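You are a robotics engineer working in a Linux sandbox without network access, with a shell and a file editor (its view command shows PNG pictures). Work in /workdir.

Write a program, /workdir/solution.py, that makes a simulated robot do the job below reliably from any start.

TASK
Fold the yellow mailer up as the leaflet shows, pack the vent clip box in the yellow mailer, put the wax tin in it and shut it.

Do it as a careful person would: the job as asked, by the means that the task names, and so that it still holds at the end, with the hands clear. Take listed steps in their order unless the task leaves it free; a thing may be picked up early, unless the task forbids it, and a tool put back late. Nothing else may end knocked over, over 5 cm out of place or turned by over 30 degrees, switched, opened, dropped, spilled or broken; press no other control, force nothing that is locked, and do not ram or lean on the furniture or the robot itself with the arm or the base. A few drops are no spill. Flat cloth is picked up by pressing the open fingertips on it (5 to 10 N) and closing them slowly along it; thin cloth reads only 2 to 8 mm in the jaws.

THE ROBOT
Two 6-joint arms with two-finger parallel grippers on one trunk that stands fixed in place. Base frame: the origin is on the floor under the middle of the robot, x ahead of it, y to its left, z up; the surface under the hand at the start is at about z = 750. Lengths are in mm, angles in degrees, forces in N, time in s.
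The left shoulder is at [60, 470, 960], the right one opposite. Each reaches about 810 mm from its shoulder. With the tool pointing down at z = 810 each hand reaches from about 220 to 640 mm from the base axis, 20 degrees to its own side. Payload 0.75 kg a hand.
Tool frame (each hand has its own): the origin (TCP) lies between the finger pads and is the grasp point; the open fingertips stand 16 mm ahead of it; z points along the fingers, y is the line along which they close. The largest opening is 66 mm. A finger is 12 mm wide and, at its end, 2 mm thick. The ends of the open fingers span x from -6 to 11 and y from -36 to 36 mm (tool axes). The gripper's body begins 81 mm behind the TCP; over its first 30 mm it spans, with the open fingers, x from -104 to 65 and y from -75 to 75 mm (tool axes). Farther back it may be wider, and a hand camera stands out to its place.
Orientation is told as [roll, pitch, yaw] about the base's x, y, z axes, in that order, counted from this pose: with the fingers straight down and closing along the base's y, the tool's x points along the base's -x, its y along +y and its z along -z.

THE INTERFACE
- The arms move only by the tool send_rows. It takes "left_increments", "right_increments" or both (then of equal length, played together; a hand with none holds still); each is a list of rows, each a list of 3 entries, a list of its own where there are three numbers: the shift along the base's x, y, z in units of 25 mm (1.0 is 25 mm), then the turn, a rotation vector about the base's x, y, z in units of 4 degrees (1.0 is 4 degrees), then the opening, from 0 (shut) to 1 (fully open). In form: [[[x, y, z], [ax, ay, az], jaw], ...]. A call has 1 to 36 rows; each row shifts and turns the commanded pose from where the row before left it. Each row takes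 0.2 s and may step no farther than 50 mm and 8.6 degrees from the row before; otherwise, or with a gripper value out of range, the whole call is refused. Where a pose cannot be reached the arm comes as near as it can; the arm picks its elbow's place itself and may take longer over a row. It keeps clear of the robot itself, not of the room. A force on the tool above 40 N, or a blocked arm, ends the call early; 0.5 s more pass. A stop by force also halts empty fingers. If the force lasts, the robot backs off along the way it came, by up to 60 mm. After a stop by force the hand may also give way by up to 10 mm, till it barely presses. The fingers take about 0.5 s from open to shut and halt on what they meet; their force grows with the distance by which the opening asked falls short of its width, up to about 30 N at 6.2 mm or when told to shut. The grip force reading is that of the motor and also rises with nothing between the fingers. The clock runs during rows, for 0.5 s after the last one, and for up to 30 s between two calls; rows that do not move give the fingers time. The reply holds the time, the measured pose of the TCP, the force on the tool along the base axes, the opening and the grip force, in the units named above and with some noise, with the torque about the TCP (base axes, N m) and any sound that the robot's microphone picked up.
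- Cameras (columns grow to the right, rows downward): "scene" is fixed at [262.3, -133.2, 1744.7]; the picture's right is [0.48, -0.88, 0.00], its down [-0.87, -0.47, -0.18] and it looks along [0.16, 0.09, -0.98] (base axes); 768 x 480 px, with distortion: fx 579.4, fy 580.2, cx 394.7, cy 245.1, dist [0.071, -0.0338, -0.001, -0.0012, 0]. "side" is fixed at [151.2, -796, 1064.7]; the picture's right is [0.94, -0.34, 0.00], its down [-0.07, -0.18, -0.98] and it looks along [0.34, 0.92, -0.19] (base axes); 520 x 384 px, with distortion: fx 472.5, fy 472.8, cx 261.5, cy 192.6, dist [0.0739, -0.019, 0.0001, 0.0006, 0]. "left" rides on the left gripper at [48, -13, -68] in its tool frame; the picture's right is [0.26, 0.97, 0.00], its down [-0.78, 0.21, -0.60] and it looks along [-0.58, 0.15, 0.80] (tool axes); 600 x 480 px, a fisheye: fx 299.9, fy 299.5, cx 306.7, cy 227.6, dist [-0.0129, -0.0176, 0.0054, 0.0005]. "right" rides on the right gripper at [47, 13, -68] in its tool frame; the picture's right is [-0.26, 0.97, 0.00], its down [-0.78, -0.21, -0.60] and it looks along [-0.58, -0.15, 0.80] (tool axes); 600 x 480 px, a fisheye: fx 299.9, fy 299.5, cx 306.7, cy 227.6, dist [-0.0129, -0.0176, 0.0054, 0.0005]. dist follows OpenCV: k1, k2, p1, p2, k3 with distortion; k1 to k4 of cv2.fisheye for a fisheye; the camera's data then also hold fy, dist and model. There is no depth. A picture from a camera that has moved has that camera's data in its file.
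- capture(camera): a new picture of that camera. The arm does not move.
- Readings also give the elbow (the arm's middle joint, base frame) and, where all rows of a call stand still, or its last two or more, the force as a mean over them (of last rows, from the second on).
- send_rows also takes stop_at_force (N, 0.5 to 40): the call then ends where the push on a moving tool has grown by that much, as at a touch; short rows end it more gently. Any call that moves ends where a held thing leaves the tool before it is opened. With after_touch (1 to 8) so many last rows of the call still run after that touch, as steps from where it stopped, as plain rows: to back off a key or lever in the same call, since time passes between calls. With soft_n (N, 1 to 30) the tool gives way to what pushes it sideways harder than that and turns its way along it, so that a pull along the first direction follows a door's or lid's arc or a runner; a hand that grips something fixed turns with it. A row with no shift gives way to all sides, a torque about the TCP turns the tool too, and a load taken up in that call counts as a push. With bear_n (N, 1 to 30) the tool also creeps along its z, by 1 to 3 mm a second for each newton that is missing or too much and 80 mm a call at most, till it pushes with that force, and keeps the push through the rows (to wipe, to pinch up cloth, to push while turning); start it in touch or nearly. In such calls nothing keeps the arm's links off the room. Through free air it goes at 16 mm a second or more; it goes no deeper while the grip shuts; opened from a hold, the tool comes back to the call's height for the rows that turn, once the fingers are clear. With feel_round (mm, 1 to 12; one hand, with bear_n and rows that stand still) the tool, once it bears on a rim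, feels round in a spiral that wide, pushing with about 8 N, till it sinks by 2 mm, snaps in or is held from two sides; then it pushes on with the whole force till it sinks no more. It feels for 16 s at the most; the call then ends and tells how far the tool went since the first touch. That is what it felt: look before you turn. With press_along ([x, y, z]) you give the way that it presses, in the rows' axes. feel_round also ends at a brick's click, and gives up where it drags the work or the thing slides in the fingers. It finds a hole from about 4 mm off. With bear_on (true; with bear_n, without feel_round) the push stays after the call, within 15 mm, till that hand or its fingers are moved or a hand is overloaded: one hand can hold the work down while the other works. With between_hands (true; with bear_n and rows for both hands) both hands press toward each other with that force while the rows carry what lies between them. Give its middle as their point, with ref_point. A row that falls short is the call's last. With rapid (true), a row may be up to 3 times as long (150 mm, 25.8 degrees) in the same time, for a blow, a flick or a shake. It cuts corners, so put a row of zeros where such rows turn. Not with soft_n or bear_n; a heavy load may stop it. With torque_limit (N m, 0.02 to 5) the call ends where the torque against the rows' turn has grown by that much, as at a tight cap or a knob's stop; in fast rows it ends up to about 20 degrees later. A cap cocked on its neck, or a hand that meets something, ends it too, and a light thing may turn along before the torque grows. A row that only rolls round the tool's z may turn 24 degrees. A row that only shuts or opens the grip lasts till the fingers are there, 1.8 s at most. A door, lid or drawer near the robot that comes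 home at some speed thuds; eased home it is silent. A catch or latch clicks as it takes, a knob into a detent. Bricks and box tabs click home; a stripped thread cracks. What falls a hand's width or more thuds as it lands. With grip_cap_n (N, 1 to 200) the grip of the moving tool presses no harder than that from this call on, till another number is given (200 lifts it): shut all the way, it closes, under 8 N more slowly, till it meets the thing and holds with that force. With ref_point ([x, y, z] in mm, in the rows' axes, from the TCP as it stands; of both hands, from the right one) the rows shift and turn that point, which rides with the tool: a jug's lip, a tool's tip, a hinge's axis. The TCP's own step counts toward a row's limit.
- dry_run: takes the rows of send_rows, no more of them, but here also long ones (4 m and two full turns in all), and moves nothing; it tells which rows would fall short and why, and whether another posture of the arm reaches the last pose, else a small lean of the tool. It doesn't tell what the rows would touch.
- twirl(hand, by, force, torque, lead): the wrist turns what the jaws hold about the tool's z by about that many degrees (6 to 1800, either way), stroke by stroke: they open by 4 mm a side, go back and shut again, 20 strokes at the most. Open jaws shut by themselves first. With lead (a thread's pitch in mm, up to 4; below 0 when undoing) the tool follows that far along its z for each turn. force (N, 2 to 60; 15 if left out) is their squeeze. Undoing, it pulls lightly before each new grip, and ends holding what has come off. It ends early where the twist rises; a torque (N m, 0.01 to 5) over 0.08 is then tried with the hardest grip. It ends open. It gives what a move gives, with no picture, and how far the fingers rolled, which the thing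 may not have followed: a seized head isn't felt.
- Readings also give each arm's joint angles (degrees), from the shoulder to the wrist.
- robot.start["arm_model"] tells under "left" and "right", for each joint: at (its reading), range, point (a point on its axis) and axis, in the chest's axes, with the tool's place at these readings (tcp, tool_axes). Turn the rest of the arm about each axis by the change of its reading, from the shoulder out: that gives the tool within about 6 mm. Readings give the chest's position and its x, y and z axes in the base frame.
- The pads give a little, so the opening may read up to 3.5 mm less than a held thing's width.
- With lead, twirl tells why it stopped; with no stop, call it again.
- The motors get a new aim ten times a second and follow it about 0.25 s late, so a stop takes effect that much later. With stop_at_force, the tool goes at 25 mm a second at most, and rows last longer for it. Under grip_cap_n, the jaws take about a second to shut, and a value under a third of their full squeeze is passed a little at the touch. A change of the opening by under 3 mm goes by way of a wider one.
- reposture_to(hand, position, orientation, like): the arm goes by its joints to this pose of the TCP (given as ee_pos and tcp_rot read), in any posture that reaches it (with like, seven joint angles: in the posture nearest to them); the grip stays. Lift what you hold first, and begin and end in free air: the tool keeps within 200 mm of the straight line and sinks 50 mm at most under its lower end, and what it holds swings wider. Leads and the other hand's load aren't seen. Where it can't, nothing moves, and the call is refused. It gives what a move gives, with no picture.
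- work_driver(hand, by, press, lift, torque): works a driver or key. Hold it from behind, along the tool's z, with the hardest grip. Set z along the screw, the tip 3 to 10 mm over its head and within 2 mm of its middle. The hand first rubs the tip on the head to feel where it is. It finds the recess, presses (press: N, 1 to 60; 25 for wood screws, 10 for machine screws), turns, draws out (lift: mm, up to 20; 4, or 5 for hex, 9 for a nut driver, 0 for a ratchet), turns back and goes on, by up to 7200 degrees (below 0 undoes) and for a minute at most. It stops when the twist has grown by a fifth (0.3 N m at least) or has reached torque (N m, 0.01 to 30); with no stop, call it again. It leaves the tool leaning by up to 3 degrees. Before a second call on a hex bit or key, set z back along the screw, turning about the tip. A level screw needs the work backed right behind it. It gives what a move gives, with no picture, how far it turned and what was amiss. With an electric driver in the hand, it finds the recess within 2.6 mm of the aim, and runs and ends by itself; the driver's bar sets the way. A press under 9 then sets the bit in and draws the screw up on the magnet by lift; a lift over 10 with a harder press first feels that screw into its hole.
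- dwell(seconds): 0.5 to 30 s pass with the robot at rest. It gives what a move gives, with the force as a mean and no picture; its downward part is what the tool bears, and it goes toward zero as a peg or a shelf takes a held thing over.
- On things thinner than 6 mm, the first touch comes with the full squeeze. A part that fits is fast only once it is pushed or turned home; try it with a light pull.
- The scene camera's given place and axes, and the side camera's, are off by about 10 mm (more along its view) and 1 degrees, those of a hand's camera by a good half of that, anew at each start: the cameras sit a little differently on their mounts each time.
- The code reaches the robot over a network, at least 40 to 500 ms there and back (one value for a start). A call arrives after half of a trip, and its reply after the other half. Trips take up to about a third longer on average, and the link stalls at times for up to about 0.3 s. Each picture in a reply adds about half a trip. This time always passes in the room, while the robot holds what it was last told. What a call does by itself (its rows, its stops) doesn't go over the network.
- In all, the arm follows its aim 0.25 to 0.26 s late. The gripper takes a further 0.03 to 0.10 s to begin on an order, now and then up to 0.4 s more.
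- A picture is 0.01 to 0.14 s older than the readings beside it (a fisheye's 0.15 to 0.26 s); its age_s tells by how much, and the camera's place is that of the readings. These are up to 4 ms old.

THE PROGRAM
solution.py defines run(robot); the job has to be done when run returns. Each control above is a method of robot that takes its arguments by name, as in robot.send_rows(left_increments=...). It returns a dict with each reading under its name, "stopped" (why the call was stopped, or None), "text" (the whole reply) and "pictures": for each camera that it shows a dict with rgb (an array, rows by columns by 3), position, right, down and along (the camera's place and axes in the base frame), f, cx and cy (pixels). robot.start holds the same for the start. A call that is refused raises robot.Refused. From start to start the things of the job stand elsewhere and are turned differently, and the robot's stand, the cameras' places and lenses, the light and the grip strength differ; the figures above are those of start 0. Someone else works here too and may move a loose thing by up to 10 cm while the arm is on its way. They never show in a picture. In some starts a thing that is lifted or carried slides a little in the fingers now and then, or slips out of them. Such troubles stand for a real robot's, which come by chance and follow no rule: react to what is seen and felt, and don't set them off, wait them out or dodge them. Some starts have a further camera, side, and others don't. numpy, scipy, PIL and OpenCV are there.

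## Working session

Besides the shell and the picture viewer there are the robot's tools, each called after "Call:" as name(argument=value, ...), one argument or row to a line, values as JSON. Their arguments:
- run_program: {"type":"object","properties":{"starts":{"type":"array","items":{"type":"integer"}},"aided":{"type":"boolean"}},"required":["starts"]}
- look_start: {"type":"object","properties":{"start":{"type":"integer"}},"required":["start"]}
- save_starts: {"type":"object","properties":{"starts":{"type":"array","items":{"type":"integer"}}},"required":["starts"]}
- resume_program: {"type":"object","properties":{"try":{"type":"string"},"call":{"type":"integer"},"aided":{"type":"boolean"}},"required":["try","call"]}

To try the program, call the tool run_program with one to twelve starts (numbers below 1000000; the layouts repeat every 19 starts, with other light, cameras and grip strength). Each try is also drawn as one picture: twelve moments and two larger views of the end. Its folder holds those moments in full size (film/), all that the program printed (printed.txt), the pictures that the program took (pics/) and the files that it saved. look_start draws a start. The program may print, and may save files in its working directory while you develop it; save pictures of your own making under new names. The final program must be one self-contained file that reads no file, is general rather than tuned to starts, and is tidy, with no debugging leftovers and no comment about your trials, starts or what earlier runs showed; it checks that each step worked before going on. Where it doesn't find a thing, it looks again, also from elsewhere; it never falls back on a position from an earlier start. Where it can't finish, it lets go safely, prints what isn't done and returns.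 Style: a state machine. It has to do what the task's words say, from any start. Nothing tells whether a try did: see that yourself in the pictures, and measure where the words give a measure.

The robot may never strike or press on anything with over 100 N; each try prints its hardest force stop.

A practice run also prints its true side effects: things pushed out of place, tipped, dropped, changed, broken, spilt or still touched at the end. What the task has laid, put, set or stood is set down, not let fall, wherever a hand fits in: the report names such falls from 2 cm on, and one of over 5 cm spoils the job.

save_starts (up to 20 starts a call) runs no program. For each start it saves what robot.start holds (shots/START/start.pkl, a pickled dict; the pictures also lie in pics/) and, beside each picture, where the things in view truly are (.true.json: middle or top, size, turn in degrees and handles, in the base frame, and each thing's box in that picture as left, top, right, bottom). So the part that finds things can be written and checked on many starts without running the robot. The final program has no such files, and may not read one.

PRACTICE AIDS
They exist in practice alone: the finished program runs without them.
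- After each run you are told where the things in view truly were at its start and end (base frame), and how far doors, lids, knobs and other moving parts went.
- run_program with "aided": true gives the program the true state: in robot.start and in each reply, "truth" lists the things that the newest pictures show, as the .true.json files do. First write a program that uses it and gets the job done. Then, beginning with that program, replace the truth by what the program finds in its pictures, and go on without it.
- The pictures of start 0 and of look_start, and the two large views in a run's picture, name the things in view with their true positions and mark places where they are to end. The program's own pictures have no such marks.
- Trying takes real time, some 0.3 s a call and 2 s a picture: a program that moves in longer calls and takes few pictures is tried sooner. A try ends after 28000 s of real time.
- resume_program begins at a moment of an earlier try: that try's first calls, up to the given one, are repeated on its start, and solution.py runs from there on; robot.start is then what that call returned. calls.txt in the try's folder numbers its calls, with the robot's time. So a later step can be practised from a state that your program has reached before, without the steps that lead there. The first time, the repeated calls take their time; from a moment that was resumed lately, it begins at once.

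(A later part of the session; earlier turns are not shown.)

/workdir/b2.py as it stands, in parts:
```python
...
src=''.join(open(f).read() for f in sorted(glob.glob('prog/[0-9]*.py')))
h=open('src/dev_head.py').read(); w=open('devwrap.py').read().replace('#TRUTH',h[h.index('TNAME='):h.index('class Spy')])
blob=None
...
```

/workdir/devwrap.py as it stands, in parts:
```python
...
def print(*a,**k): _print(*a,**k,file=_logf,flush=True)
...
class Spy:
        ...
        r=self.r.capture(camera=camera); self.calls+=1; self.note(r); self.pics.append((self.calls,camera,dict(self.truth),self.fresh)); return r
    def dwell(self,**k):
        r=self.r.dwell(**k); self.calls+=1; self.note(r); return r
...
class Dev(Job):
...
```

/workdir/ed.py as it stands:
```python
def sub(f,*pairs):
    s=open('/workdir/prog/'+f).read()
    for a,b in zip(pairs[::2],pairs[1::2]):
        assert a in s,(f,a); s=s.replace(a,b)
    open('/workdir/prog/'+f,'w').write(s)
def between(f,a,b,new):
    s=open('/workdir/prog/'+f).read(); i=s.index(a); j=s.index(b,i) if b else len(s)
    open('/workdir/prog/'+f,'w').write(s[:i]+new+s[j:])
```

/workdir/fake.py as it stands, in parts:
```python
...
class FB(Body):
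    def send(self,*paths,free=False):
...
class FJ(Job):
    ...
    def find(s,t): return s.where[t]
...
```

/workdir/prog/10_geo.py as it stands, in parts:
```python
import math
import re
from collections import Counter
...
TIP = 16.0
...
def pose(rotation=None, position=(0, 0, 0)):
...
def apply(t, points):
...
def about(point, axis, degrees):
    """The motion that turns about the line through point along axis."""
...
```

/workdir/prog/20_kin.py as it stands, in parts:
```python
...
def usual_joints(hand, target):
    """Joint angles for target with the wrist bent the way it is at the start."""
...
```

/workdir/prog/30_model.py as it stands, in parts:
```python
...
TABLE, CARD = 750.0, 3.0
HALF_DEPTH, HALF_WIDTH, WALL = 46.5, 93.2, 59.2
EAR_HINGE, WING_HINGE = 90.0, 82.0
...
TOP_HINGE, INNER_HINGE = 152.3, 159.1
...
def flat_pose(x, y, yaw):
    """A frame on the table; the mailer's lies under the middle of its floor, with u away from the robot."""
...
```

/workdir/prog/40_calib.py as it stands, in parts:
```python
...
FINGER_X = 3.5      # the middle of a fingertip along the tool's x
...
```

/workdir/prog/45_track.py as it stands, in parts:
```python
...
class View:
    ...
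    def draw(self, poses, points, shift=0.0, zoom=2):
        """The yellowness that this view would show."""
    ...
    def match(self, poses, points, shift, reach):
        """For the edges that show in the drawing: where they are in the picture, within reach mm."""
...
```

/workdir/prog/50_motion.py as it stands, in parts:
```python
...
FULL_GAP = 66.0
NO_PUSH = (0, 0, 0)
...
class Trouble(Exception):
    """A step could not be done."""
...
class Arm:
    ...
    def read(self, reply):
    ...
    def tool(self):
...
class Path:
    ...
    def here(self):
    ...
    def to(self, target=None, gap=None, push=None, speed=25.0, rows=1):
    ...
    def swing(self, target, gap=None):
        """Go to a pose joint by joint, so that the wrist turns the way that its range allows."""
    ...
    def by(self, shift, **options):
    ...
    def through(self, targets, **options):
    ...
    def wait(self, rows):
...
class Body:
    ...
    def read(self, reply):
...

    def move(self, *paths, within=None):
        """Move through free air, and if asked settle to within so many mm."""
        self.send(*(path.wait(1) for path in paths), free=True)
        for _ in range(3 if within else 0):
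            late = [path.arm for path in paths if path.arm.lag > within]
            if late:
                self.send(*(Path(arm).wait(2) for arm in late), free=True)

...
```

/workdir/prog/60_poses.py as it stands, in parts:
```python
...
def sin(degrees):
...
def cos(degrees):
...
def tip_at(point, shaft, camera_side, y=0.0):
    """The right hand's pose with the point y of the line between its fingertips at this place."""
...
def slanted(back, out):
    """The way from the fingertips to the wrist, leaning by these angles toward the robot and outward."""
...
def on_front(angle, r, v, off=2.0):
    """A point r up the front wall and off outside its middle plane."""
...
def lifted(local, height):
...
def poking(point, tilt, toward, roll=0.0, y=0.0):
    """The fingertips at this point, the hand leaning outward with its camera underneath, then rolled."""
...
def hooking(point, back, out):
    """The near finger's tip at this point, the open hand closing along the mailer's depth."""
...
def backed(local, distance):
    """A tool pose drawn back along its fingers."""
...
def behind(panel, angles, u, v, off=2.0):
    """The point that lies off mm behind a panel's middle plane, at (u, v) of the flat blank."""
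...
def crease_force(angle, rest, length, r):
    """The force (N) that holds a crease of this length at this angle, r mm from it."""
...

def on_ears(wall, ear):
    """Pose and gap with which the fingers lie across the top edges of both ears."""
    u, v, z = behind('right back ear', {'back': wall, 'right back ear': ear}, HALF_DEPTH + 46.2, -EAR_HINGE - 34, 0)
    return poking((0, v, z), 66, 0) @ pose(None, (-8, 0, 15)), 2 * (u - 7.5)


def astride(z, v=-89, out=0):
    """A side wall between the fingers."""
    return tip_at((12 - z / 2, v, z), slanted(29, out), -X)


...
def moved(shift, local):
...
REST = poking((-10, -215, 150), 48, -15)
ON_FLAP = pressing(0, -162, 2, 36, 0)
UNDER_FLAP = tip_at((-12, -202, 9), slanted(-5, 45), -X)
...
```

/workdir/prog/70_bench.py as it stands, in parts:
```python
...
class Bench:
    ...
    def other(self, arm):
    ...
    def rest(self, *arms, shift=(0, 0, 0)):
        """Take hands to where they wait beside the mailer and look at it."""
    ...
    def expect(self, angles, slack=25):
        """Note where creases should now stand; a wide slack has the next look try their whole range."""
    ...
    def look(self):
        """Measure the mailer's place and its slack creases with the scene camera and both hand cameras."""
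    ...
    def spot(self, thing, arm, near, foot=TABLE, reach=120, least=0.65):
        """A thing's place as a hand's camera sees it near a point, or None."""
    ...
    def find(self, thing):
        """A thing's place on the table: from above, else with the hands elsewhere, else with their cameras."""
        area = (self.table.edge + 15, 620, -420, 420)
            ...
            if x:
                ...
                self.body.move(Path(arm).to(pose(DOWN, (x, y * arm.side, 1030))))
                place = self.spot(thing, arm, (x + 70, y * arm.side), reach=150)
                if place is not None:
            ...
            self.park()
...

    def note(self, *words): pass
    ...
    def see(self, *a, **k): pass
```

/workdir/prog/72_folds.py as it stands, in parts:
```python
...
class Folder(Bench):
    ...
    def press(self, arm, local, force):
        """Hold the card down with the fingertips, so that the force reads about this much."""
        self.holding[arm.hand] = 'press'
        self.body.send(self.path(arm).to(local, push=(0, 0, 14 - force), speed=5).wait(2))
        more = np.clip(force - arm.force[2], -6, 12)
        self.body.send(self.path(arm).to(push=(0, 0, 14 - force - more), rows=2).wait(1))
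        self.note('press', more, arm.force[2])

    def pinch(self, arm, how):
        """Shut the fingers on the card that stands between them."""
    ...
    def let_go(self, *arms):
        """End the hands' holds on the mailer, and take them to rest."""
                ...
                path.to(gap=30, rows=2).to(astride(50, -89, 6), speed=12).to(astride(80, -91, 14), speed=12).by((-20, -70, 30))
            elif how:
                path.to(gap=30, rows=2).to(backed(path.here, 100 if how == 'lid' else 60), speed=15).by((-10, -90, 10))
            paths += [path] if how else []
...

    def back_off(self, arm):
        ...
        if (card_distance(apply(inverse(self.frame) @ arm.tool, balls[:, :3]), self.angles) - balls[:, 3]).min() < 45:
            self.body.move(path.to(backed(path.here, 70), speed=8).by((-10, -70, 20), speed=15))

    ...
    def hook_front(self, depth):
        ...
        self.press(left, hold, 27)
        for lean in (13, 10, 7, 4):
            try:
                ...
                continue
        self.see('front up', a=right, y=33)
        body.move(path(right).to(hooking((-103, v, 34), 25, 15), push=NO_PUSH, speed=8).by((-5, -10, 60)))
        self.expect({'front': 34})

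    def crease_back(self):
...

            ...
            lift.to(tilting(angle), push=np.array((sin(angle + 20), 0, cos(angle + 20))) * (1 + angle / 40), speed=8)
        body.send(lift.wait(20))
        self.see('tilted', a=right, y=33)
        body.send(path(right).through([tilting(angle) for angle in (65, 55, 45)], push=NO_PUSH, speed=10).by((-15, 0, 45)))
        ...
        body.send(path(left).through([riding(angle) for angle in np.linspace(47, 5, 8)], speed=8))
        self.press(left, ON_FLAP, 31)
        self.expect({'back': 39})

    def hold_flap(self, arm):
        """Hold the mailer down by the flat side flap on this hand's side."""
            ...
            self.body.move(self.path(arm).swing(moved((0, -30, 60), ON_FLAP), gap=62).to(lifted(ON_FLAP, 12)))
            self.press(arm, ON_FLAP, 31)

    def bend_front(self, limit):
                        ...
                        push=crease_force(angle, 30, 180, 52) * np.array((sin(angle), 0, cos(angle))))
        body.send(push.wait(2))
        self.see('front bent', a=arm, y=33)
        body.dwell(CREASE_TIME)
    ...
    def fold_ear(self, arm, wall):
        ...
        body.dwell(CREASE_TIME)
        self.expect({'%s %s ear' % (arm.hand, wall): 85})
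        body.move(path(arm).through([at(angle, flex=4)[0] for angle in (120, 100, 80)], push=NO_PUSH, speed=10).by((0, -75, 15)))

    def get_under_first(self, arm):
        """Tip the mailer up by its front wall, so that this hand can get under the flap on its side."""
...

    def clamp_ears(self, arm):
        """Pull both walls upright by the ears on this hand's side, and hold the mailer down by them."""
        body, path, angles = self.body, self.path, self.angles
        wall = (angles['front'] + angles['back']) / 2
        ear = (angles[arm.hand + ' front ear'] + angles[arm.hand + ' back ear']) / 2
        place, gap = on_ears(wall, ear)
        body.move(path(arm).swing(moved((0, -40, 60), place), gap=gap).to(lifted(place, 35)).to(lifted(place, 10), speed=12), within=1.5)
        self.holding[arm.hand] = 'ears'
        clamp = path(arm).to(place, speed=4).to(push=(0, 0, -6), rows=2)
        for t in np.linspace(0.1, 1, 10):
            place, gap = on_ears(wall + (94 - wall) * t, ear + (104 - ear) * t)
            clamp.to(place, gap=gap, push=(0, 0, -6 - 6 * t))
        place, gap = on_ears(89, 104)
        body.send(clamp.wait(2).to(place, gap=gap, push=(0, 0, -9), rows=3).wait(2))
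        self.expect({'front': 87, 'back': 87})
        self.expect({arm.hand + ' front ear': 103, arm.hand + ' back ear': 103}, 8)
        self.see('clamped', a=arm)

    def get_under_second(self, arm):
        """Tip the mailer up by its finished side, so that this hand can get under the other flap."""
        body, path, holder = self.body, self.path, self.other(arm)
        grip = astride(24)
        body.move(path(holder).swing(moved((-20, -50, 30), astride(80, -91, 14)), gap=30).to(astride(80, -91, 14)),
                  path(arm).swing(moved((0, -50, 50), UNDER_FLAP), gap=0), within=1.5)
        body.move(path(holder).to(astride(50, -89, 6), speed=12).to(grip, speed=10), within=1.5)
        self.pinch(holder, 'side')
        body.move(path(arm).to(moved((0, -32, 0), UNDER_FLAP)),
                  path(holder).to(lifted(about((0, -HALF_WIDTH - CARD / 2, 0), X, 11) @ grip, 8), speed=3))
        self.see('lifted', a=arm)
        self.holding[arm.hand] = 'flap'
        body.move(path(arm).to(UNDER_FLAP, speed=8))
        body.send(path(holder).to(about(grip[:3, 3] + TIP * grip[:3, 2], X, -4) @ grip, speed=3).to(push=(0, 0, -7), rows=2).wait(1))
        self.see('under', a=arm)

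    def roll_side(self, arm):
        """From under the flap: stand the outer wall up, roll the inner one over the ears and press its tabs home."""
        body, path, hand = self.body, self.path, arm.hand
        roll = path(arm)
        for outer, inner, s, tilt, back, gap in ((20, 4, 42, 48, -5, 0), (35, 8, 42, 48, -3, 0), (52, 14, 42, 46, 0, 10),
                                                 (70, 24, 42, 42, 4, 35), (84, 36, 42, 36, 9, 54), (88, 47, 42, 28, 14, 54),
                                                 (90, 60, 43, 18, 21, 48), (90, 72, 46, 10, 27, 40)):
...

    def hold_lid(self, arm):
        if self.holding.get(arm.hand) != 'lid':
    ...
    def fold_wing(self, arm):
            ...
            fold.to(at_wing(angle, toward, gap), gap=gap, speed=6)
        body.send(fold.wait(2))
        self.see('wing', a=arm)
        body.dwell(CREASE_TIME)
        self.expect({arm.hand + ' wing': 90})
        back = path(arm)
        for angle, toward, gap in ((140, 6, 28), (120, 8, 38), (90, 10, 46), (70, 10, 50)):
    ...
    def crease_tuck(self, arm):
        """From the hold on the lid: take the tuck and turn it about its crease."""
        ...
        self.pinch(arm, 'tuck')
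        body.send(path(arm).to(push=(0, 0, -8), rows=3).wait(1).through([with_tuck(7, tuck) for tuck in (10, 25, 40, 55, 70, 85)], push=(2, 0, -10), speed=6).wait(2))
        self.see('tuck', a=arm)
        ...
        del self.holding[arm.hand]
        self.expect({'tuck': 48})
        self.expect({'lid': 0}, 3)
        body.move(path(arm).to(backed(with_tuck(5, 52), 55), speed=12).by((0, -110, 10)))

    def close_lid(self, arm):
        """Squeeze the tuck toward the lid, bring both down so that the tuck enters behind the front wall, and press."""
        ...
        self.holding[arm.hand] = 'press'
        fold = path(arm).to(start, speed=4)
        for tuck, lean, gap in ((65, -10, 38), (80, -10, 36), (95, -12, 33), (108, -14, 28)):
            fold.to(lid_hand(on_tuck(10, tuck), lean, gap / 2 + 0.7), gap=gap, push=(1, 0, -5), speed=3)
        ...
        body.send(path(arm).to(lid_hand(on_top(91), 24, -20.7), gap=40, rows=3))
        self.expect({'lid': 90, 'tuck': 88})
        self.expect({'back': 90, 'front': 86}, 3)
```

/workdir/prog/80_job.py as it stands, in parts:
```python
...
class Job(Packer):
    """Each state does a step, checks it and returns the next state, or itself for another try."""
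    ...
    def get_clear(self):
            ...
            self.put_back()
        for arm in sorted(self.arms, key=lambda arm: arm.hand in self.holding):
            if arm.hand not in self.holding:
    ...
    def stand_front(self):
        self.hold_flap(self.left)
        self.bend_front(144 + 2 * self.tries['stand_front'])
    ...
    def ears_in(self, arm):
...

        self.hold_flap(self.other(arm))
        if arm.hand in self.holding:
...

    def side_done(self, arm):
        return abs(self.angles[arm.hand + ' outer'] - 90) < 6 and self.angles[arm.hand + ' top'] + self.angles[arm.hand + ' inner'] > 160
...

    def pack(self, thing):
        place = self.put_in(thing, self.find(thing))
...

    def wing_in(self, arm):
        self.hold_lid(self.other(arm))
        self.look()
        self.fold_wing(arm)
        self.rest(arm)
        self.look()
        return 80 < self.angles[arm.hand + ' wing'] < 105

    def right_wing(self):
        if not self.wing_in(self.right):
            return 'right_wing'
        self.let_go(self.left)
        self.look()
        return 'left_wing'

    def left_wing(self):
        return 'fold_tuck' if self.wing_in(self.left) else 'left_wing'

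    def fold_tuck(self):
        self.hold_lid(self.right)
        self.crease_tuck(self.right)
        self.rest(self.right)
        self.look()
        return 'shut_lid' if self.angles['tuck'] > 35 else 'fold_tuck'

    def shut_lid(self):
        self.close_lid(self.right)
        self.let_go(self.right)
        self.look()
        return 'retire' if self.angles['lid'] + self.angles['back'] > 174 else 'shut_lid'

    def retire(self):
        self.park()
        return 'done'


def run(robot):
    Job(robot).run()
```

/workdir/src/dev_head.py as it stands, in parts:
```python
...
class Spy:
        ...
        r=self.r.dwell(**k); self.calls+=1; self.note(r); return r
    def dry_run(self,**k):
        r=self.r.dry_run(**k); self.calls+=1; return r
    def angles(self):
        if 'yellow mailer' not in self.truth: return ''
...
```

```bash
cd /workdir && cat prog/47_things.py; grep -h spot runs/05[0-3]*/log.txt | awk '{k=$2" "($3=="scene"?"scene":"hand"); for(i=4;i<=NF;i++) if($i ~ /^[01]\.[0-9][0-9]$/) s[k]=s[k]" "$i} END{for(k in s) print k":"s[k]}'; cat k11.py | head -30
```

```text
# ---------------------------------------------------------------- the table and the two things to pack

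THICKNESS = 17.0


def closed(mask, radius):
    return cv2.morphologyEx(np.float32(mask), cv2.MORPH_CLOSE, disc(radius))


class Thing:
    """A thing to pack: its outline, the width at which it is gripped, and its berth across the mailer."""

    def __init__(self, name, outline, width, berth):
        self.name, self.outline, self.width, self.berth = name, np.array(outline, float), width, berth
        self.round = len(outline) > 4

    def showing(self, rgb):
        """Where a top view has the thing's colours: the tin's red, or the box's black round its yellow print."""
        r, g, b = rgb.transpose(2, 0, 1)
        if self.round:
            return closed((r > 1.9 * g + 5) & (g < 1.5 * b + 10), 8)
        pure, value = purity(rgb), rgb.max(2) / np.percentile(rgb.max(2), 85)
        black = (value < 0.45) & (pure < 0.36) & (r < 1.9 * g + 5)
        table = np.percentile(np.clip(pure[value > 0.6], 0, 0.2), 60)
        plain = black | (pure < 0.5 * table) & (closed(black, 20) > 0)
        whole = np.maximum(plain, closed(plain, 7) * cv2.dilate(np.float32(pure > 0.3), disc(3)))
        return closed(whole, 2) * (0.5 + 0.5 * cv2.dilate(whole * (pure > 0.4), disc(22)))

    def find(self, picture, camera, box, foot, hidden=None, least=0.68):
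        """The thing's place (x, y, yaw) within box with its foot at this height, or None."""
        lens, cell, height = Lens(picture), 1.5, foot + THICKNESS - 5
        known = np.ones(picture['rgb'].shape[:2], np.float32) if hidden is None else 1 - hidden
        known = top_view(lens, camera, known, box, height, cell)
        rgb = top_view(lens, camera, smoothed(picture, 0.5), box, height, cell)
        rgb[known < 0.99] = np.percentile(rgb[known >= 0.99], 80, axis=0)
        seen = self.showing(rgb) * known + 0.35 * (1 - known)
        place, score = match_outline(seen, box, cell, self.outline, [0] if self.round else range(-90, 90, 2), 7)
        self.score = score
        return place if score > least else None


BOX = Thing('vent clip box', mirrored([(-35, 23), (35, 23)]), 46, 31)
TIN = Thing('wax tin', [27 * turn(Z, angle)[:2, 0] for angle in range(0, 360, 10)], 54, -27)


def around(point, reach):
    return (point[0] - reach, point[0] + reach, point[1] - reach, point[1] + reach)


def finger_mask(picture, mount, gap):
    """Where a hand's own fingers, and the dark rim of its lens, are in its picture."""
    lens = Lens(picture)
    rows, columns = np.indices(picture['rgb'].shape[:2])
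    mask = (np.hypot(columns - lens.c[0], rows - lens.c[1]) > 300).astype(np.float32)
    for side in (1, -1):
        for back in range(0, 72, 6):
            corners = np.r_[finger_section(gap, side, back), finger_section(gap, side, back + 6)]
            cv2.fillConvexPoly(mask, cv2.convexHull(lens.project(apply(inverse(mount), corners)).astype(np.int32)), 1.0)
    return cv2.dilate(mask, disc(4))


class Table:
    """The table as the scene camera shows it: its front edge and the room that is free on it."""
    CELL = 2.0

    def __init__(self, picture, camera, frame):
        rgb = top_view(Lens(picture), camera, smoothed(picture, 0.5), WORKSPACE, TABLE, self.CELL)
        pure, value = purity(rgb), rgb.max(2)
        blank = self.covered([apply(frame, np.c_[BLANK, np.zeros(len(BLANK))])[:, :2]])
        beside = (cv2.dilate(blank, disc(12)) > cv2.dilate(blank, disc(4)))
        level = np.median(value[beside])
        self.bare = (np.abs(pure - np.median(pure[beside])) < 0.07) & (value > 0.55 * level)
        self.bare |= cv2.dilate(blank, disc(4)) > 0
        edges = []
        for column in range(120, 360):
            v = value[10:80, column]
            drop = (v[4:] - v[:-4]) / (v[4:] + 1)
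            steps = np.flatnonzero((drop[1:-1] > 0.1) & (drop[1:-1] >= drop[:-2]) & (drop[1:-1] > drop[2:])) + 1
            if len(steps) and self.bare[steps[-1] + 14:80, column].all() and not blank[steps[-1] + 6:steps[-1] + 18, column].any():
                a, b, c = drop[steps[-1] - 1:steps[-1] + 2]
                edges.append(WORKSPACE[0] + (steps[-1] + 12 + 0.5 * (a - c) / (a - 2 * b + c)) * self.CELL)
        self.edge = np.median(edges) if len(edges) > 20 else None

    def cells(self, points):
        return np.round((np.asarray(points)[..., :2] - (WORKSPACE[0], WORKSPACE[2])) / self.CELL).astype(np.int32)

    def covered(self, outlines):
        mask = np.zeros(self.cells((WORKSPACE[1], WORKSPACE[3])), np.uint8)
        for outline in outlines:
            cv2.fillPoly(mask, [self.cells(outline)[:, ::-1].copy()], 1)
        return mask

    def distance(self, taken):
        """For each cell, the distance in mm to the nearest that is taken."""
        return cv2.distanceTransform((taken == 0).astype(np.uint8), cv2.DIST_L2, 5) * self.CELL
tin hand: 0.96 0.89 0.95 0.95 0.95 0.67 0.94 0.95 0.95 0.85 0.95 0.95 0.97 0.88 0.96 0.96 0.96 0.64 0.95 0.97 0.64 0.96 0.94 0.87 0.94 0.96 0.96 0.94 0.95 0.61 0.96
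box scene: 0.86 0.86 0.88 0.89 0.85 0.85 0.88 0.79 0.80 0.80 0.81 0.80 0.81 0.84 0.73 0.59 0.76 0.35 0.76 0.58 0.76 0.36 0.77 0.88 0.74 0.80 0.85 0.80 0.80 0.75 0.77 0.82 0.82 0.76 0.85 0.85 0.85 0.72 0.72 0.89 0.71 0.81 0.86
tin scene: 0.95 0.95 0.95 0.92 0.92 0.89 0.89 0.94 0.94 0.25 0.95 0.95 0.95 0.93 0.94 0.94 0.94 0.94 0.94 0.94 0.90 0.90 0.90 0.88 0.94 0.94 0.94 0.94 0.94 0.87 0.88 0.94 0.94 0.71 0.95 0.94 0.91 0.95 0.95 0.95 0.95
box hand: 0.76 0.85 0.76 0.92 0.89 0.92 0.76 0.93 0.83 0.88 0.80 0.95 0.95 0.78 0.85 0.62 0.64 0.66 0.62 0.65 0.88 0.84 0.76 0.92 0.80 0.83 0.78 0.95 0.93 0.78 0.89 0.86 0.79 0.82 0.91 0.84 0.78 0.93
exec(open('pg.py').read())
np.set_printoptions(precision=0,suppress=True)
ims=[]; out=[]
for R in [os.path.basename(d) for a in sys.argv[1:] for d in sorted(glob.glob('runs/%s*'%a))]:
    for x in recs(R,'spot'):
        T=BOX if x['thing']==BOX.name else TIN
        if x['true'] is None: continue
        p=callpic(R,x['call']); sc=x['cam']=='scene'
        line=[l for l in open(rundir(R)+'/log.txt') if l.startswith('   spot%d '%x['call'])][0]; z=float(line.split('true[')[1].split()[2])-8.5
        box=(270,620,-420,420) if sc else around(x['true']+(10,-10,0),120 if z<752 else 75)
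        hid=None if sc else finger_mask(p,x['mount'],x['width'])
        t=time.time(); pl=T.find(p,x['camera'],box,z,hid); t=time.time()-t
        e=None if pl is None else np.r_[pl[:2]-x['true'][:2],0 if T.round else (pl[2]-x['true'][2]+90)%180-90]
        out.append((T.round,sc,z>770,T.score,*(e if e is not None else [np.nan]*3)))
        if e is None or np.abs(e).max()>4 or T.score<.75:
            print(R,x['call'],T.name[-3:],x['cam'],'z%.0f'%z,e,'%.2f'%T.score,'%.1fs'%t)
            rgb=top_view(Lens(p),x['camera'],smoothed(p,.5),around(x['true'],75),z+12,1.5); ims+=[cv2.resize(rgb.astype(np.uint8),(150,150)),cv2.resize((T.showing(rgb)*255).astype(np.uint8),(150,150))]
out=np.array(out,float); np.set_printoptions(precision=2)
for k in np.unique(out[:,:3],axis=0): o=out[(out[:,:3]==k).all(1),3:]; print(k,len(o),np.nanmedian(o,0),np.nanstd(o,0))
if ims: sheet(ims[:32],8,'pics/a.png')
```

```bash
cd /workdir && cat > e1.py <<'E'
from ed import *
sub('47_things.py',
 '"""A thing to pack: its outline, the width at which it is gripped, and its berth across the mailer."""',
 '"""A thing to pack: its outline, its width in the grip, its berth across the mailer and its least match."""',
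 'def __init__(self, name, outline, width, berth):\n        self.name, self.outline, self.width, self.berth = name, np.array(outline, float), width, berth',
 'def __init__(self, name, outline, width, berth, least):\n        self.name, self.outline = name, np.array(outline, float)\n        self.width, self.berth, self.least = width, berth, least',
 'hidden=None, least=0.68','hidden=None, least=None','score > least else','score > (least or self.least) else',
 '46, 31)','46, 31, 0.67)','54, -27)','54, -27, 0.78)')
sub('70_bench.py','place = self.spot(thing, arm, (x + 70, y * arm.side), reach=150)','place = self.spot(thing, arm, (x + 70, y * arm.side), reach=150, least=thing.least)')
sub('50_motion.py','''    def move(self, *paths, within=None):''','''    def reaches(self, path):
        """Whether the arm could follow the start of a path without meeting the robot or its own limits."""
        rows = copy.copy(path.arm).rows(path.steps[:36], False)
        return 'fall short' not in self.robot.dry_run(**{path.arm.hand + '_increments': rows})['text']

    def move(self, *paths, within=None):''')
sub('10_geo.py','import math\n','import copy\nimport math\n')
between('60_poses.py','def on_ears','def astride','''def on_ears(front, back, ear):
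    """Pose and gap with which the fingers lie across the top edges of both ears."""
    angles = {'front': front, 'back': back, 'right front ear': ear, 'right back ear': ear}
    near, far = (behind('right %s ear' % wall, angles, way * (HALF_DEPTH + 46.2), -EAR_HINGE - 34, 0)
                 for wall, way in (('front', -1), ('back', 1)))
    middle, line = (near + far) / 2, far - near
    level = poking(middle, 66, 0) @ pose(None, (-8, 0, 15))
    return about(middle, Y, -math.degrees(math.atan2(line[2], line[0]))) @ level, line[0] - 15


# Stages of rolling a side: the outer wall's angle, that of the two creases above it, how far along the inner
# wall the finger lies, the hand's lean outward and toward the robot, and the gap.
ROLL = ((20, 4, 42, 48, -5, 0), (35, 8, 42, 48, -3, 0), (52, 14, 42, 46, 0, 10), (70, 24, 42, 42, 4, 35),
        (84, 36, 42, 36, 9, 54), (88, 47, 42, 28, 14, 54), (90, 60, 43, 18, 21, 48), (90, 72, 46, 10, 27, 40))


def rolling(outer, inner, s, out, back, gap):
    """One finger behind the inner wall; the other comes to lie behind the outer wall."""
    angles = {'right outer': outer, 'right top': inner, 'right inner': inner}
    point = behind('right inner', angles, -10 + inner / 8, -INNER_HINGE - s, 2.5)
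    return tip_at(point, slanted(back, out), -X, gap / 2 + 0.7)


def cupping(outer):
    """The fingers round a side that is curled but leans outward."""
    return about((0, -HALF_WIDTH, CARD / 2), X, 90 - outer) @ rolling(90, 51, 42, 23, 17, 56)


''')
sub('72_folds.py',
'''        self.body.send(self.path(arm).to(local, push=(0, 0, 14 - force), speed=5).wait(2))
        more = np.clip(force - arm.force[2], -6, 12)
        self.body.send(self.path(arm).to(push=(0, 0, 14 - force - more), rows=2).wait(1))
''','''        self.body.send(self.path(arm).to(local, push=(0, 0, 16 - force), speed=5).wait(2))
        more = np.clip(force - arm.force[2], -8, 12)
        self.body.send(self.path(arm).to(push=(0, 0, 16 - force - more), rows=2).wait(1))
''',
'''            elif how:
                path.to(gap=30, rows=2)''','''            elif how == 'loose side':
                path.to(astride(26, out=4), gap=12, rows=2).to(astride(17, -79, 3), gap=40, rows=8)
                for stage in ROLL[:-3:-1]:
                    path.to(rolling(*stage), gap=stage[-1], speed=5)
                path.through([cupping(outer) for outer in (90, 75, 60, 50)], gap=56, speed=7).by((0, -50, 20))
                self.expect({arm.hand + ' outer': 44, arm.hand + ' top': 44, arm.hand + ' inner': 60}, 15)
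            elif how:
                path.to(gap=30, rows=2)''',
'''            self.body.move(path.to(backed(path.here, 70), speed=8).by((-10, -70, 20), speed=15))''',
'''            draw = -70 * path.here[:3, 2]
            if arm.tool[0, 3] < self.table.edge + 50:
                draw[0] = max(draw[0], 0)
            self.body.move(path.by(draw, speed=8).by((0, -70, 20), speed=15))''',
'self.press(left, ON_FLAP, 31)','self.press(left, ON_FLAP, 29)',
'def hold_flap(self, arm):','def hold_flap(self, arm, force):','self.press(arm, ON_FLAP, 31)','self.press(arm, ON_FLAP, force)')
between('72_folds.py','        for lean in (13, 10, 7, 4):',"        self.see('front up'",'''
        def hook(lean):
            z = max(-8, 4 - FULL_GAP * sin(lean))
            way = path(right).to(hooking((-109, v, 3), lean - 1, 8), speed=6).to(hooking((-107, v, z), lean, 8), speed=4).wait(1)
            way.to(hooking((depth - 105, v, z + 1), lean + 2, 8), speed=2).wait(1)
            way.to(hooking((depth - 102, v, 2), lean + 4, 8), speed=3).to(hooking((depth - 98, v, 12), lean + 7, 10), speed=3)
            for angle, back, out in ((30, 25, 12), (45, 30, 14), (60, 28, 15), (80, 24, 15)):
                way.to(hooking(on_front(angle, 47, v), back, out), speed=5,
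                       push=crease_force(angle, 0, 180, 55) * np.array((sin(angle), 0, cos(angle))))
            return way.wait(2)

        lean = next((lean for lean in (13, 11, 9) if body.reaches(hook(lean))), 7)
        self.note('lean', lean)
        body.send(hook(lean))
''')
between('72_folds.py','    def clamp_ears','    def hold_lid','''    def clamp_ears(self, arm):
        """Pull both walls upright by the ears on this hand's side, and hold the mailer down by them."""
        body, path, angles = self.body, self.path, self.angles
        first = np.array([angles['front'], angles['back'], (angles[arm.hand + ' front ear'] + angles[arm.hand + ' back ear']) / 2])
        place, gap = on_ears(*first)
        body.move(path(arm).swing(moved((0, -40, 60), place), gap=gap).to(lifted(place, 35)).to(lifted(place, 10), speed=12), within=1.5)
        self.holding[arm.hand] = 'ears'
        clamp = path(arm).to(place, speed=4).to(push=(0, 0, -6), rows=2)
        aim = np.array([88.0, 89.0, 104.0])
        for t in np.linspace(0.1, 1, 10):
            place, gap = on_ears(*first + (aim + (5, 5, 0) - first) * t)
            clamp.to(place, gap=gap, push=(0, 0, -6 - 6 * t))
        self.expect({'front': 86, 'back': 86}, 8)
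        self.expect({arm.hand + ' front ear': 103, arm.hand + ' back ear': 103}, 8)
        for _ in range(4):
            place, gap = on_ears(*aim)
            body.send(clamp.wait(2).to(place, gap=gap, push=(0, 0, -9), rows=3).wait(2))
            self.see('clamped', a=arm)
            self.look()
            walls = np.array([self.angles['front'], self.angles['back']])
            if 80 < walls.min() and walls.max() < 88.5:       # past upright, a wall would stand in the side's way
                return
            aim[:2] += np.clip(85.5 - walls, -5, 3)
            clamp = path(arm)
        if walls.max() > 89.5:
            raise Trouble('the walls lean inward')

    def hold_side(self, arm):
        """Take hold of a finished side."""
        self.body.move(self.path(arm).swing(moved((-20, -50, 30), astride(80, -91, 14)), gap=30).to(astride(80, -91, 14)), within=1.5)
        self.body.move(self.path(arm).to(astride(50, -89, 6), speed=12).to(astride(24), speed=10), within=1.5)
        self.pinch(arm, 'side')

    def get_under_second(self, arm):
        """Tip the mailer up by its finished side, so that this hand can get under the other flap."""
        body, path, holder = self.body, self.path, self.other(arm)
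        body.move(path(arm).swing(moved((0, -50, 50), UNDER_FLAP), gap=0), within=1.5)
        body.move(path(arm).to(moved((0, -32, 0), UNDER_FLAP)),
                  path(holder).to(lifted(about((0, -HALF_WIDTH - CARD / 2, 0), X, 11) @ astride(24), 8), speed=3))
        self.see('lifted', a=arm)
        self.holding[arm.hand] = 'flap'
        body.move(path(arm).to(UNDER_FLAP, speed=8))

    def bear_on_side(self, arm):
        grip = astride(24)
        self.body.send(self.path(arm).to(about(grip[:3, 3] + TIP * grip[:3, 2], X, -4) @ grip, speed=3).to(push=(0, 0, -7), rows=2).wait(1))

    def roll_side(self, arm):
        """Stand the outer wall up, roll the inner one over the ears and press its tabs home."""
        body, path, hand = self.body, self.path, arm.hand
        if hand in self.holding:
            roll, stages = path(arm), ROLL
        else:
            body.move(path(arm).swing(moved((0, -50, 20), cupping(50)), gap=56), within=2)
            roll, stages = path(arm).through([cupping(outer) for outer in (50, 60, 75, 90)], speed=7), ROLL[-2:]
        for stage in stages:
            roll.to(rolling(*stage), gap=stage[-1], speed=7)
        body.send(roll.wait(1))
        self.see('90 72', hand, a=arm, y=-arm.side * 20)
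        self.holding[hand], body.heard = 'loose side', ''
        body.send(path(arm).to(astride(17, -79, 3), gap=40, speed=4).to(astride(26, out=4), gap=12, rows=8).wait(2))
        self.see('in', hand, a=arm)
        if self.seat_tabs(arm):
            self.holding[hand] = 'side'
            self.expect({hand + ' outer': 90, hand + ' top': 82, hand + ' inner': 98})
            self.expect({hand + ' front ear': 90, hand + ' back ear': 90}, 2)
        else:
            self.note('no click')
            self.let_go(arm)

    def seat_tabs(self, arm):
        """Stroke down the doubled wall, then squeeze it and roll the hand, which draws the inner wall down."""
        body, path = self.body, self.path
        for _ in range(3):
            body.send(path(arm).to(gap=7).wait(2).to(astride(17, out=4), push=(0, 0, -8), rows=6).wait(1))
            self.see('stroked', a=arm)
            body.send(path(arm).to(gap=1).wait(2).to(astride(19, out=-5), rows=6).wait(2))
            self.see('rolled', a=arm)
            if 'click' in body.heard:
                return True
            body.send(path(arm).to(gap=12, push=NO_PUSH).wait(2).to(astride(27, out=4), rows=4))
        return False

''')
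sub('80_job.py',"key=lambda arm: arm.hand in self.holding)","key=lambda arm: self.holding.get(arm.hand) not in (None, 'loose side'))",
 'self.hold_flap(self.left)','self.hold_flap(self.left, 29)','self.hold_flap(self.other(arm))','self.hold_flap(self.other(arm), 23)')
between('80_job.py','    def side_done','    def pack(self','''    def side_up(self, arm):
        """Whether this side stands doubled; it then holds its ears and both walls fast."""
        outer, top, inner = (self.angles[arm.hand + part] for part in (' outer', ' top', ' inner'))
        if abs(outer - 90) > 6 or top + inner < 160:
            return False
        for part, angle in ((' outer', 90), (' top', 82), (' inner', 98), (' front ear', 90), (' back ear', 90)):
            self.angles[arm.hand + part] = angle
            self.slack.pop(arm.hand + part, None)
        self.slack.update(front=3, back=3)
        self.locked = ('front', 'back')
        return True

    def left_side(self):
        if self.side_up(self.left):
            return 'right_side'
        if self.holding:
            self.let_go(self.right)
            self.look()
        if self.angles['left inner'] < 30:
            self.get_under_first(self.left)
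            self.look()
        self.clamp_ears(self.right)
        self.roll_side(self.left)
        self.let_go(*self.arms)
        self.expect({'right front ear': 85, 'right back ear': 85}, 8)
        self.expect({'front': 84, 'back': 82}, 8)
        self.look()
        return 'left_side'

    def right_side(self):
        if self.side_up(self.right):
            return 'pack_box'
        self.hold_side(self.left)
        if self.angles['right inner'] < 30:
            self.get_under_second(self.right)
        self.bear_on_side(self.left)
        self.roll_side(self.right)
        self.let_go(*self.arms)
        self.look()
        return 'right_side'

''')
between('80_job.py','    def wing_in','    def retire','''    def wing_in(self, arm):
        name = arm.hand + ' wing'
        if self.angles[name] < 80:
            self.hold_lid(self.other(arm))
            self.look()
            self.fold_wing(arm)
            self.rest(arm)
            self.look()
        return self.angles[name] >= 80

    def right_wing(self):
        if not self.wing_in(self.right):
            return 'right_wing'
        self.let_go(self.left)
        self.look()
        return 'left_wing'

    def left_wing(self):
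        return 'fold_tuck' if self.wing_in(self.left) else 'left_wing'

    def fold_tuck(self):
        if self.angles['tuck'] > 35:
            return 'shut_lid'
        self.hold_lid(self.right)
        self.crease_tuck(self.right)
        self.rest(self.right)
        self.look()
        return 'fold_tuck'

    def shut_lid(self):
        if self.angles['lid'] + self.angles['back'] > 174 and self.angles['tuck'] > 75:
            return 'retire'
        self.close_lid(self.right)
        self.let_go(self.right)
        self.look()
        return 'shut_lid'

''')
s=open('devwrap.py').read()
if 'def dry_run' not in s:
    s=s.replace("    def dwell(self,**k):","    def dry_run(self,**k):\n        r=self.r.dry_run(**k); self.calls+=1; return r\n    def dwell(self,**k):"); open('devwrap.py','w').write(s)
E
python3 e1.py && cat fake.py | head -60
```

```text
# fake.py x y [x y ...]: play the job with a perfect robot, check joints and clearances
exec(open('pg.py').read())
np.set_printoptions(precision=0,suppress=True)
class FR:
    class Refused(Exception): pass
    start=pickle.load(open('shots/14/start.pkl','rb'))
REC=[]
class FB(Body):
    def send(self,*paths,free=False):
        n=max(len(p.steps) for p in paths); job=self.job
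        rec=dict(label=job.state+'/'+[f.function for f in inspect.stack() if f.function not in('send','move','carry')][0],free=free,frame=job.frame,angles=dict(job.angles),q={h:a.q for h,a in self.arms.items()},steps={h:[(a.aim,a.gap)]*n for h,a in self.arms.items()},moving=[p.arm.hand for p in paths])
        for p in paths:
            p.wait(n-len(p.steps)); a=p.arm; rec['steps'][a.hand]=[x[:2] for x in p.steps]
            for r in a.rows(p.steps,False):
                if np.linalg.norm(r[0])>1.95 or np.linalg.norm(r[1])>2.1: print('BIG ROW',rec['label'],np.linalg.norm(r[0]),np.linalg.norm(r[1]))
            a.q=a.goal.copy(); a.width=max(a.gap,2) if not job.carried else job.carried[0].width
        REC.append(rec); self.t+=n*.2+.8*math.ceil(n/36)
    def dwell(self,s): self.t+=s
import inspect
class FJ(Job):
    def __init__(s,blank,box,tin):
        super().__init__(FR); s.body.__class__=FB; s.body.job=s; s.body.t=0; s.frame=flat_pose(*blank); s.home=flat_pose(350,np.clip(blank[1],-25,30),0); s.where={BOX:np.array(box,float),TIN:np.array(tin,float)}; s.state='place_blank'; s.looks=0; s.park()
    def enter(s): print(s.state,end=" ")
    def look(s): s.looks+=1; s.body.t+=1.5
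    def find(s,t): return s.where[t]
    def spot(s,t,arm,near,*a,**k): return np.r_[near[:2],s.where[t][2]] if not s.is_inside(np.r_[near[:2],0]) else np.r_[apply(s.frame,(3,t.berth,0))[:2],0]
def report(REC,near=6,low=None):
    for rec in REC:
        for h in rec['moving']:
            st=rec['steps'][h]; oh=[x for x in HANDS if x!=h][0]; worst={}; q=rec['q'][h]; q5=999; bad=''; reach=0
            for k,(T,g) in enumerate(st):
                q,txt=joints(h,T,q); q5=min(q5,abs(q[4])); reach=max(reach,np.linalg.norm(T[:3,3]-199.7*T[:3,2]-(60,470*SIDE[h],960)))
                if '!!' in txt: bad=txt
                if k%2 and k<len(st)-1 or k and np.allclose(T,st[k-1][0]): continue
                if low is not None: low.append((rec['label'],np.concatenate([apply(inverse(rec['frame'])@T,x[2]) for x in hulls(h,g).values()])))
                oT,og=rec['steps'][oh][k]
                for d,p,t in gclear(h,T,g,rec['frame'],rec['angles'],(oh,oT,og) if np.linalg.norm(oT[:3,3]-T[:3,3])<300 else None,near+10):
                    card=not t.startswith(('table','stand','other'))
                    if d>near and not t.startswith('other'): continue
                    if not rec['free'] and (card or p in('f+','f-') and t=='table'): continue
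                    if card and p in('f+','f-') and k<3: continue
                    key=(p,t.split('[')[0])
                    if d<worst.get(key,(99,))[0]: worst[key]=(d,k)
            o=['%s-%s %.0f@%d/%d'%(*a,d,k,len(st)) for a,(d,k) in sorted(worst.items(),key=lambda x:x[1])[:3]]
            if o or bad or q5<14 or reach>592: print('  %s %s:'%(rec['label'],h[0]),'; '.join(o),bad,'q5=%.0f'%q5 if q5<14 else '','reach %.0f'%reach if reach>592 else '')
if __name__=='__main__':
    y=float(sys.argv[1]); j=FJ((370,y,0),(555,y+215,-10),(555,y-215,0)); j.run(); print('t',j.body.t,'looks',j.looks,'calls',len(REC))
    low=[]; report(REC,low=low); pickle.dump(low,open('low.pkl','wb'))
```

```bash
cd /workdir && cat > e2.py <<'E'
from ed import *
def up(line,before):
    s=open('/workdir/prog/72_folds.py').read(); assert s.count(line)==1,line; assert s.count(before)==1,before
    s=s.replace(line,'').replace(before,line+before); open('/workdir/prog/72_folds.py','w').write(s)
up("        self.expect({'front': 34})\n","        body.send(hook(lean))\n")
up("        self.expect({'back': 39})\n","        body.send(lift.wait(20))\n")
up("        self.expect({'%s %s ear' % (arm.hand, wall): 85})\n","        body.send(push.wait(2))\n        self.see(wall + ' ear'")
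up("        self.expect({arm.hand + ' wing': 90})\n","        body.send(fold.wait(2))\n        self.see('wing'")
up("        self.expect({'tuck': 48})\n        self.expect({'lid': 0}, 3)\n","        body.send(path(arm).to(push=(0, 0, -8), rows=3).wait(1).through([with_tuck")
up("        self.expect({'lid': 90, 'tuck': 88})\n        self.expect({'back': 90, 'front': 86}, 3)\n","        fold = path(arm).to(start, speed=4)\n")
sub('72_folds.py',"                self.expect({arm.hand + ' outer': 44, arm.hand + ' top': 44, arm.hand + ' inner': 60}, 15)\n","",
 "        body.send(roll.wait(1))\n","        self.expect({hand + ' outer': 44, hand + ' top': 44, hand + ' inner': 60})\n        body.send(roll.wait(1))\n")
s=open('fake.py').read()
if 'def reaches' not in s:
    s=s.replace("    def dwell(self,s): self.t+=s","    def dwell(self,s): self.t+=s\n    def reaches(self,p): return True")
    s=s.replace("    def find(s,t)","    def seat_tabs(s,arm): s.body.heard='click'*(s.tries[s.state]>1); return Job.seat_tabs(s,arm)\n    def find(s,t)")
    open('fake.py','w').write(s)
E
python3 e2.py && python3 fake.py 10 2>&1 | cut -c1-200
```

```text
place_blank lift_front lift_back stand_front stand_back right_ears right_ears left_ears left_ears left_side left_side left_side right_side right_side right_side pack_box pack_tin right_wing left_wing 
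t 808.9999999999995 looks 29 calls 184
  place_blank/let_go l: f+-table 2@0/8; f--table 2@0/8   
  place_blank/let_go r: f+-table 2@0/8; f--table 2@0/8   
  lift_front/hook_front r: rail-stand 4@4/35   
  lift_front/hook_front r: f+-front 2@4/11   
  lift_back/crease_back r: rail-stand 2@28/30   
  lift_back/crease_back r: rail-stand 1@2/53   
  lift_back/crease_back l: f+b-lid -13@0/22; rail-tuck -12@0/22; rail-lid -12@0/22   
  stand_front/bend_front r: rail-stand 6@0/27; d405-other d405 11@24/27   
  stand_front/bend_front r: f+-front -2@4/15; d405-other d405 15@0/15   
  stand_back/bend_back r: f+-tuck 3@24/26; f+-right wing 4@24/26   
  stand_back/bend_back r: d405-tuck -20@4/21; f-b-lid -13@2/21; f+b-right wing -13@6/21   
  right_ears/fold_ear r: f+-right front ear -3@4/11; f--right front ear -2@4/11; rail-right wing 0@0/11   
  right_ears/fold_ear r: rail-right wing -7@0/11; f--right back ear -3@4/11; f+-right back ear -2@4/11   
  left_ears/let_go l: f+-table 2@0/8; f--table 2@0/8   
  left_ears/fold_ear l: f--left front ear -3@4/11; f+-left front ear -2@4/11; rail-left wing 0@0/11   
  left_ears/fold_ear l: rail-left wing -7@0/11; f+-left back ear -3@4/11; f--left back ear -2@4/11   
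  left_side/let_go r: f+-table 2@0/8; f--table 2@0/8   
  left_side/get_under_first r: f+-front -2@4/7; f--front 0@4/7   
  left_side/let_go l: f+-left inner -10@10/35; f+-left top -7@24/35; f+-left outer -5@26/35  q5=8 
  left_side/let_go r: f--right back ear -1@4/14; f+-right front ear -1@4/14; f--right wing 4@4/14   
  left_side/roll_side l:   q5=8 
  left_side/let_go l: f-b-front 4@0/15; d405-tuck 5@0/15   
  left_side/let_go r: f--right back ear -1@4/15; f+-right front ear -1@4/15; f--right wing 4@4/15   
  right_side/get_under_second l: f--left top -7@4/6; f--left outer -5@4/6; f--left front ear -5@4/6   
  right_side/seat_tabs r: rail-other rail 11@8/11   
  right_side/seat_tabs r: rail-other rail 11@0/7   
  right_side/seat_tabs r: rail-other rail 11@8/11   
  right_side/seat_tabs r: rail-other rail 11@0/7   
  right_side/seat_tabs r: rail-other rail 11@8/11   
  right_side/seat_tabs r: rail-other rail 11@0/7   
  right_side/let_go r: f--right inner -10@10/35; f--right top -7@24/35; f--right outer -5@26/35  q5=8 
  right_side/roll_side r:   q5=8 
  right_side/seat_tabs r: rail-other rail 11@8/11   
  right_side/let_go l: rail-other rail 10@0/15   
  right_side/let_go r: f+b-front 6@0/15; rail-other rail 11@0/15   
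  pack_box/set_down l: f+-front 6@6/8; f--front 6@6/8   
  pack_tin/set_down r: f+-front 6@6/8; f--front 6@6/8   
  right_wing/fold_wing r: f+-right wing 0@20/22; f--right wing 5@20/22   
  right_wing/fold_wing r: f--lid 2@4/10; f+-right wing 3@4/10; f--right wing 3@4/10   
  right_wing/let_go l: f+b-tuck -10@0/16; f+-tuck -6@6/16; f+-lid -3@4/16   
  left_wing/fold_wing l: f--left wing 0@20/22; f+-left wing 5@20/22   
  left_wing/fold_wing l: f+-lid 2@4/10; f--left wing 3@4/10; f+-left wing 3@4/10   
  fold_tuck/crease_tuck r: f--tuck -11@6/10; f-b-tuck -10@0/10; f--lid 1@4/10   
  shut_lid/close_lid r: f+-tuck -0@22/24   reach 593
```

```bash
cd /workdir && cat > e3.py <<'E'
from ed import *
between('60_poses.py','def cupping','def astride','''def cupping(outer):
    """The fingers round a side that is curled but leans outward."""
    turned = about((0, -HALF_WIDTH, CARD / 2), X, 90 - outer) @ rolling(90, 51, 42, 23, 17, 56)
    return about(apply(turned, (0, 0, TIP)), X, (outer - 90) / 3) @ turned


''')
E
python3 e3.py; python3 fake.py 10 2>&1 | cut -c1-200 | grep -E "q5|roll_side"; cat > x1.py <<'E'
def _seat(s,arm):
    if s.tries[s.state]==1: return False
    return Job.seat_tabs(s,arm)
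Dev.seat_tabs=_seat
E
python3 b2.py -r 053_start5 17 -s pack_box -x x1.py
```

```text
  left_side/let_go l: f+-left inner -10@10/32; f+-left top -6@24/32; f--left inner -4@26/32  q5=8 
  left_side/roll_side l:   q5=8 
  right_side/let_go r: f--right inner -10@10/32; f--right top -6@24/32; f+-right inner -4@26/32  q5=8 
  right_side/roll_side r:   q5=8 
runs/053_start5 call 224
```

```bash
cd /workdir && cat > k13.py <<'E'
from pg import *
np.set_printoptions(precision=0,suppress=True)
F=flat_pose(352,10,0)
for o in (90,75,60,50): print(o,usual_joints('right',F@cupping(o)),usual_joints('right',F@moved((0,-50,20),cupping(o))))
for st in ROLL: print(st,usual_joints('right',F@rolling(*st)))
print(usual_joints('right',F@REST))
E
python3 k13.py
```

```text
90 [ 54.  27. 108.  -0.  17.  58.] [ 50.  19. 117.   7.  17.  47.]
75 [ 50.  24. 117.  65.   8.  -8.] [ 45.  16. 125.  71.  11. -18.]
60 [ 46.  24. 124. 126.  19. -70.] [ 39.  17. 132. 116.  22. -65.]
50 [ 43.  26. 128. 134.  30. -79.] [ 35.  19. 135. 125.  33. -76.]
(20, 4, 42, 48, -5, 0) [ 23.  26. 126.  82.  45. -49.]
(35, 8, 42, 48, -3, 0) [ 26.  21. 126.  81.  44. -42.]
(52, 14, 42, 46, 0, 10) [ 32.  18. 123.  78.  39. -32.]
(70, 24, 42, 42, 4, 35) [ 39.  20. 118.  72.  31. -21.]
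(84, 36, 42, 36, 9, 54) [ 46.  23. 114.  60.  21.  -5.]
(88, 47, 42, 28, 14, 54) [ 51.  26. 110.  25.  16.  32.]
(90, 60, 43, 18, 21, 48) [ 58.  29. 106. -22.  21.  80.]
(90, 72, 46, 10, 27, 40) [ 62.  32. 104. -42.  29.  99.]
[  25.   -1.  136.   77.   36. -113.]
```

```bash
cd /workdir && python3 - <<'E'
from pg import *
print(apply(rolling(90, 51, 42, 23, 17, 56),(FINGER_X,0,TIP)))
E
cat > e3.py <<'E'
from ed import *
between('60_poses.py','def cupping','def astride','''def cupping(outer):
    """The fingers round a side that is curled but leans outward."""
    lean = 90 - outer
    middle = apply(about((0, -HALF_WIDTH, CARD / 2), X, lean), (-4, -74, 48))
    return tip_at(middle, slanted(17 - lean / 2, 23 + lean * 2 / 3), -X)


''')
E
python3 e3.py; python3 k13.py | head -4;  python3 b2.py -r 053_start5 17 -s pack_box -x x1.py
```

```text
[ -3.62 -72.73  47.38]
90 [ 54.  26. 109.  -0.  17.  58.] [ 50.  18. 118.   7.  17.  46.]
75 [ 47.  25. 113.  56.  19.  -1.] [ 41.  18. 121.  58.  22.  -8.]
60 [ 39.  27. 116.  82.  31. -32.] [ 33.  20. 123.  78.  35. -33.]
50 [ 35.  30. 117.  89.  40. -43.] [ 28.  24. 124.  84.  44. -43.]
runs/053_start5 call 224
```

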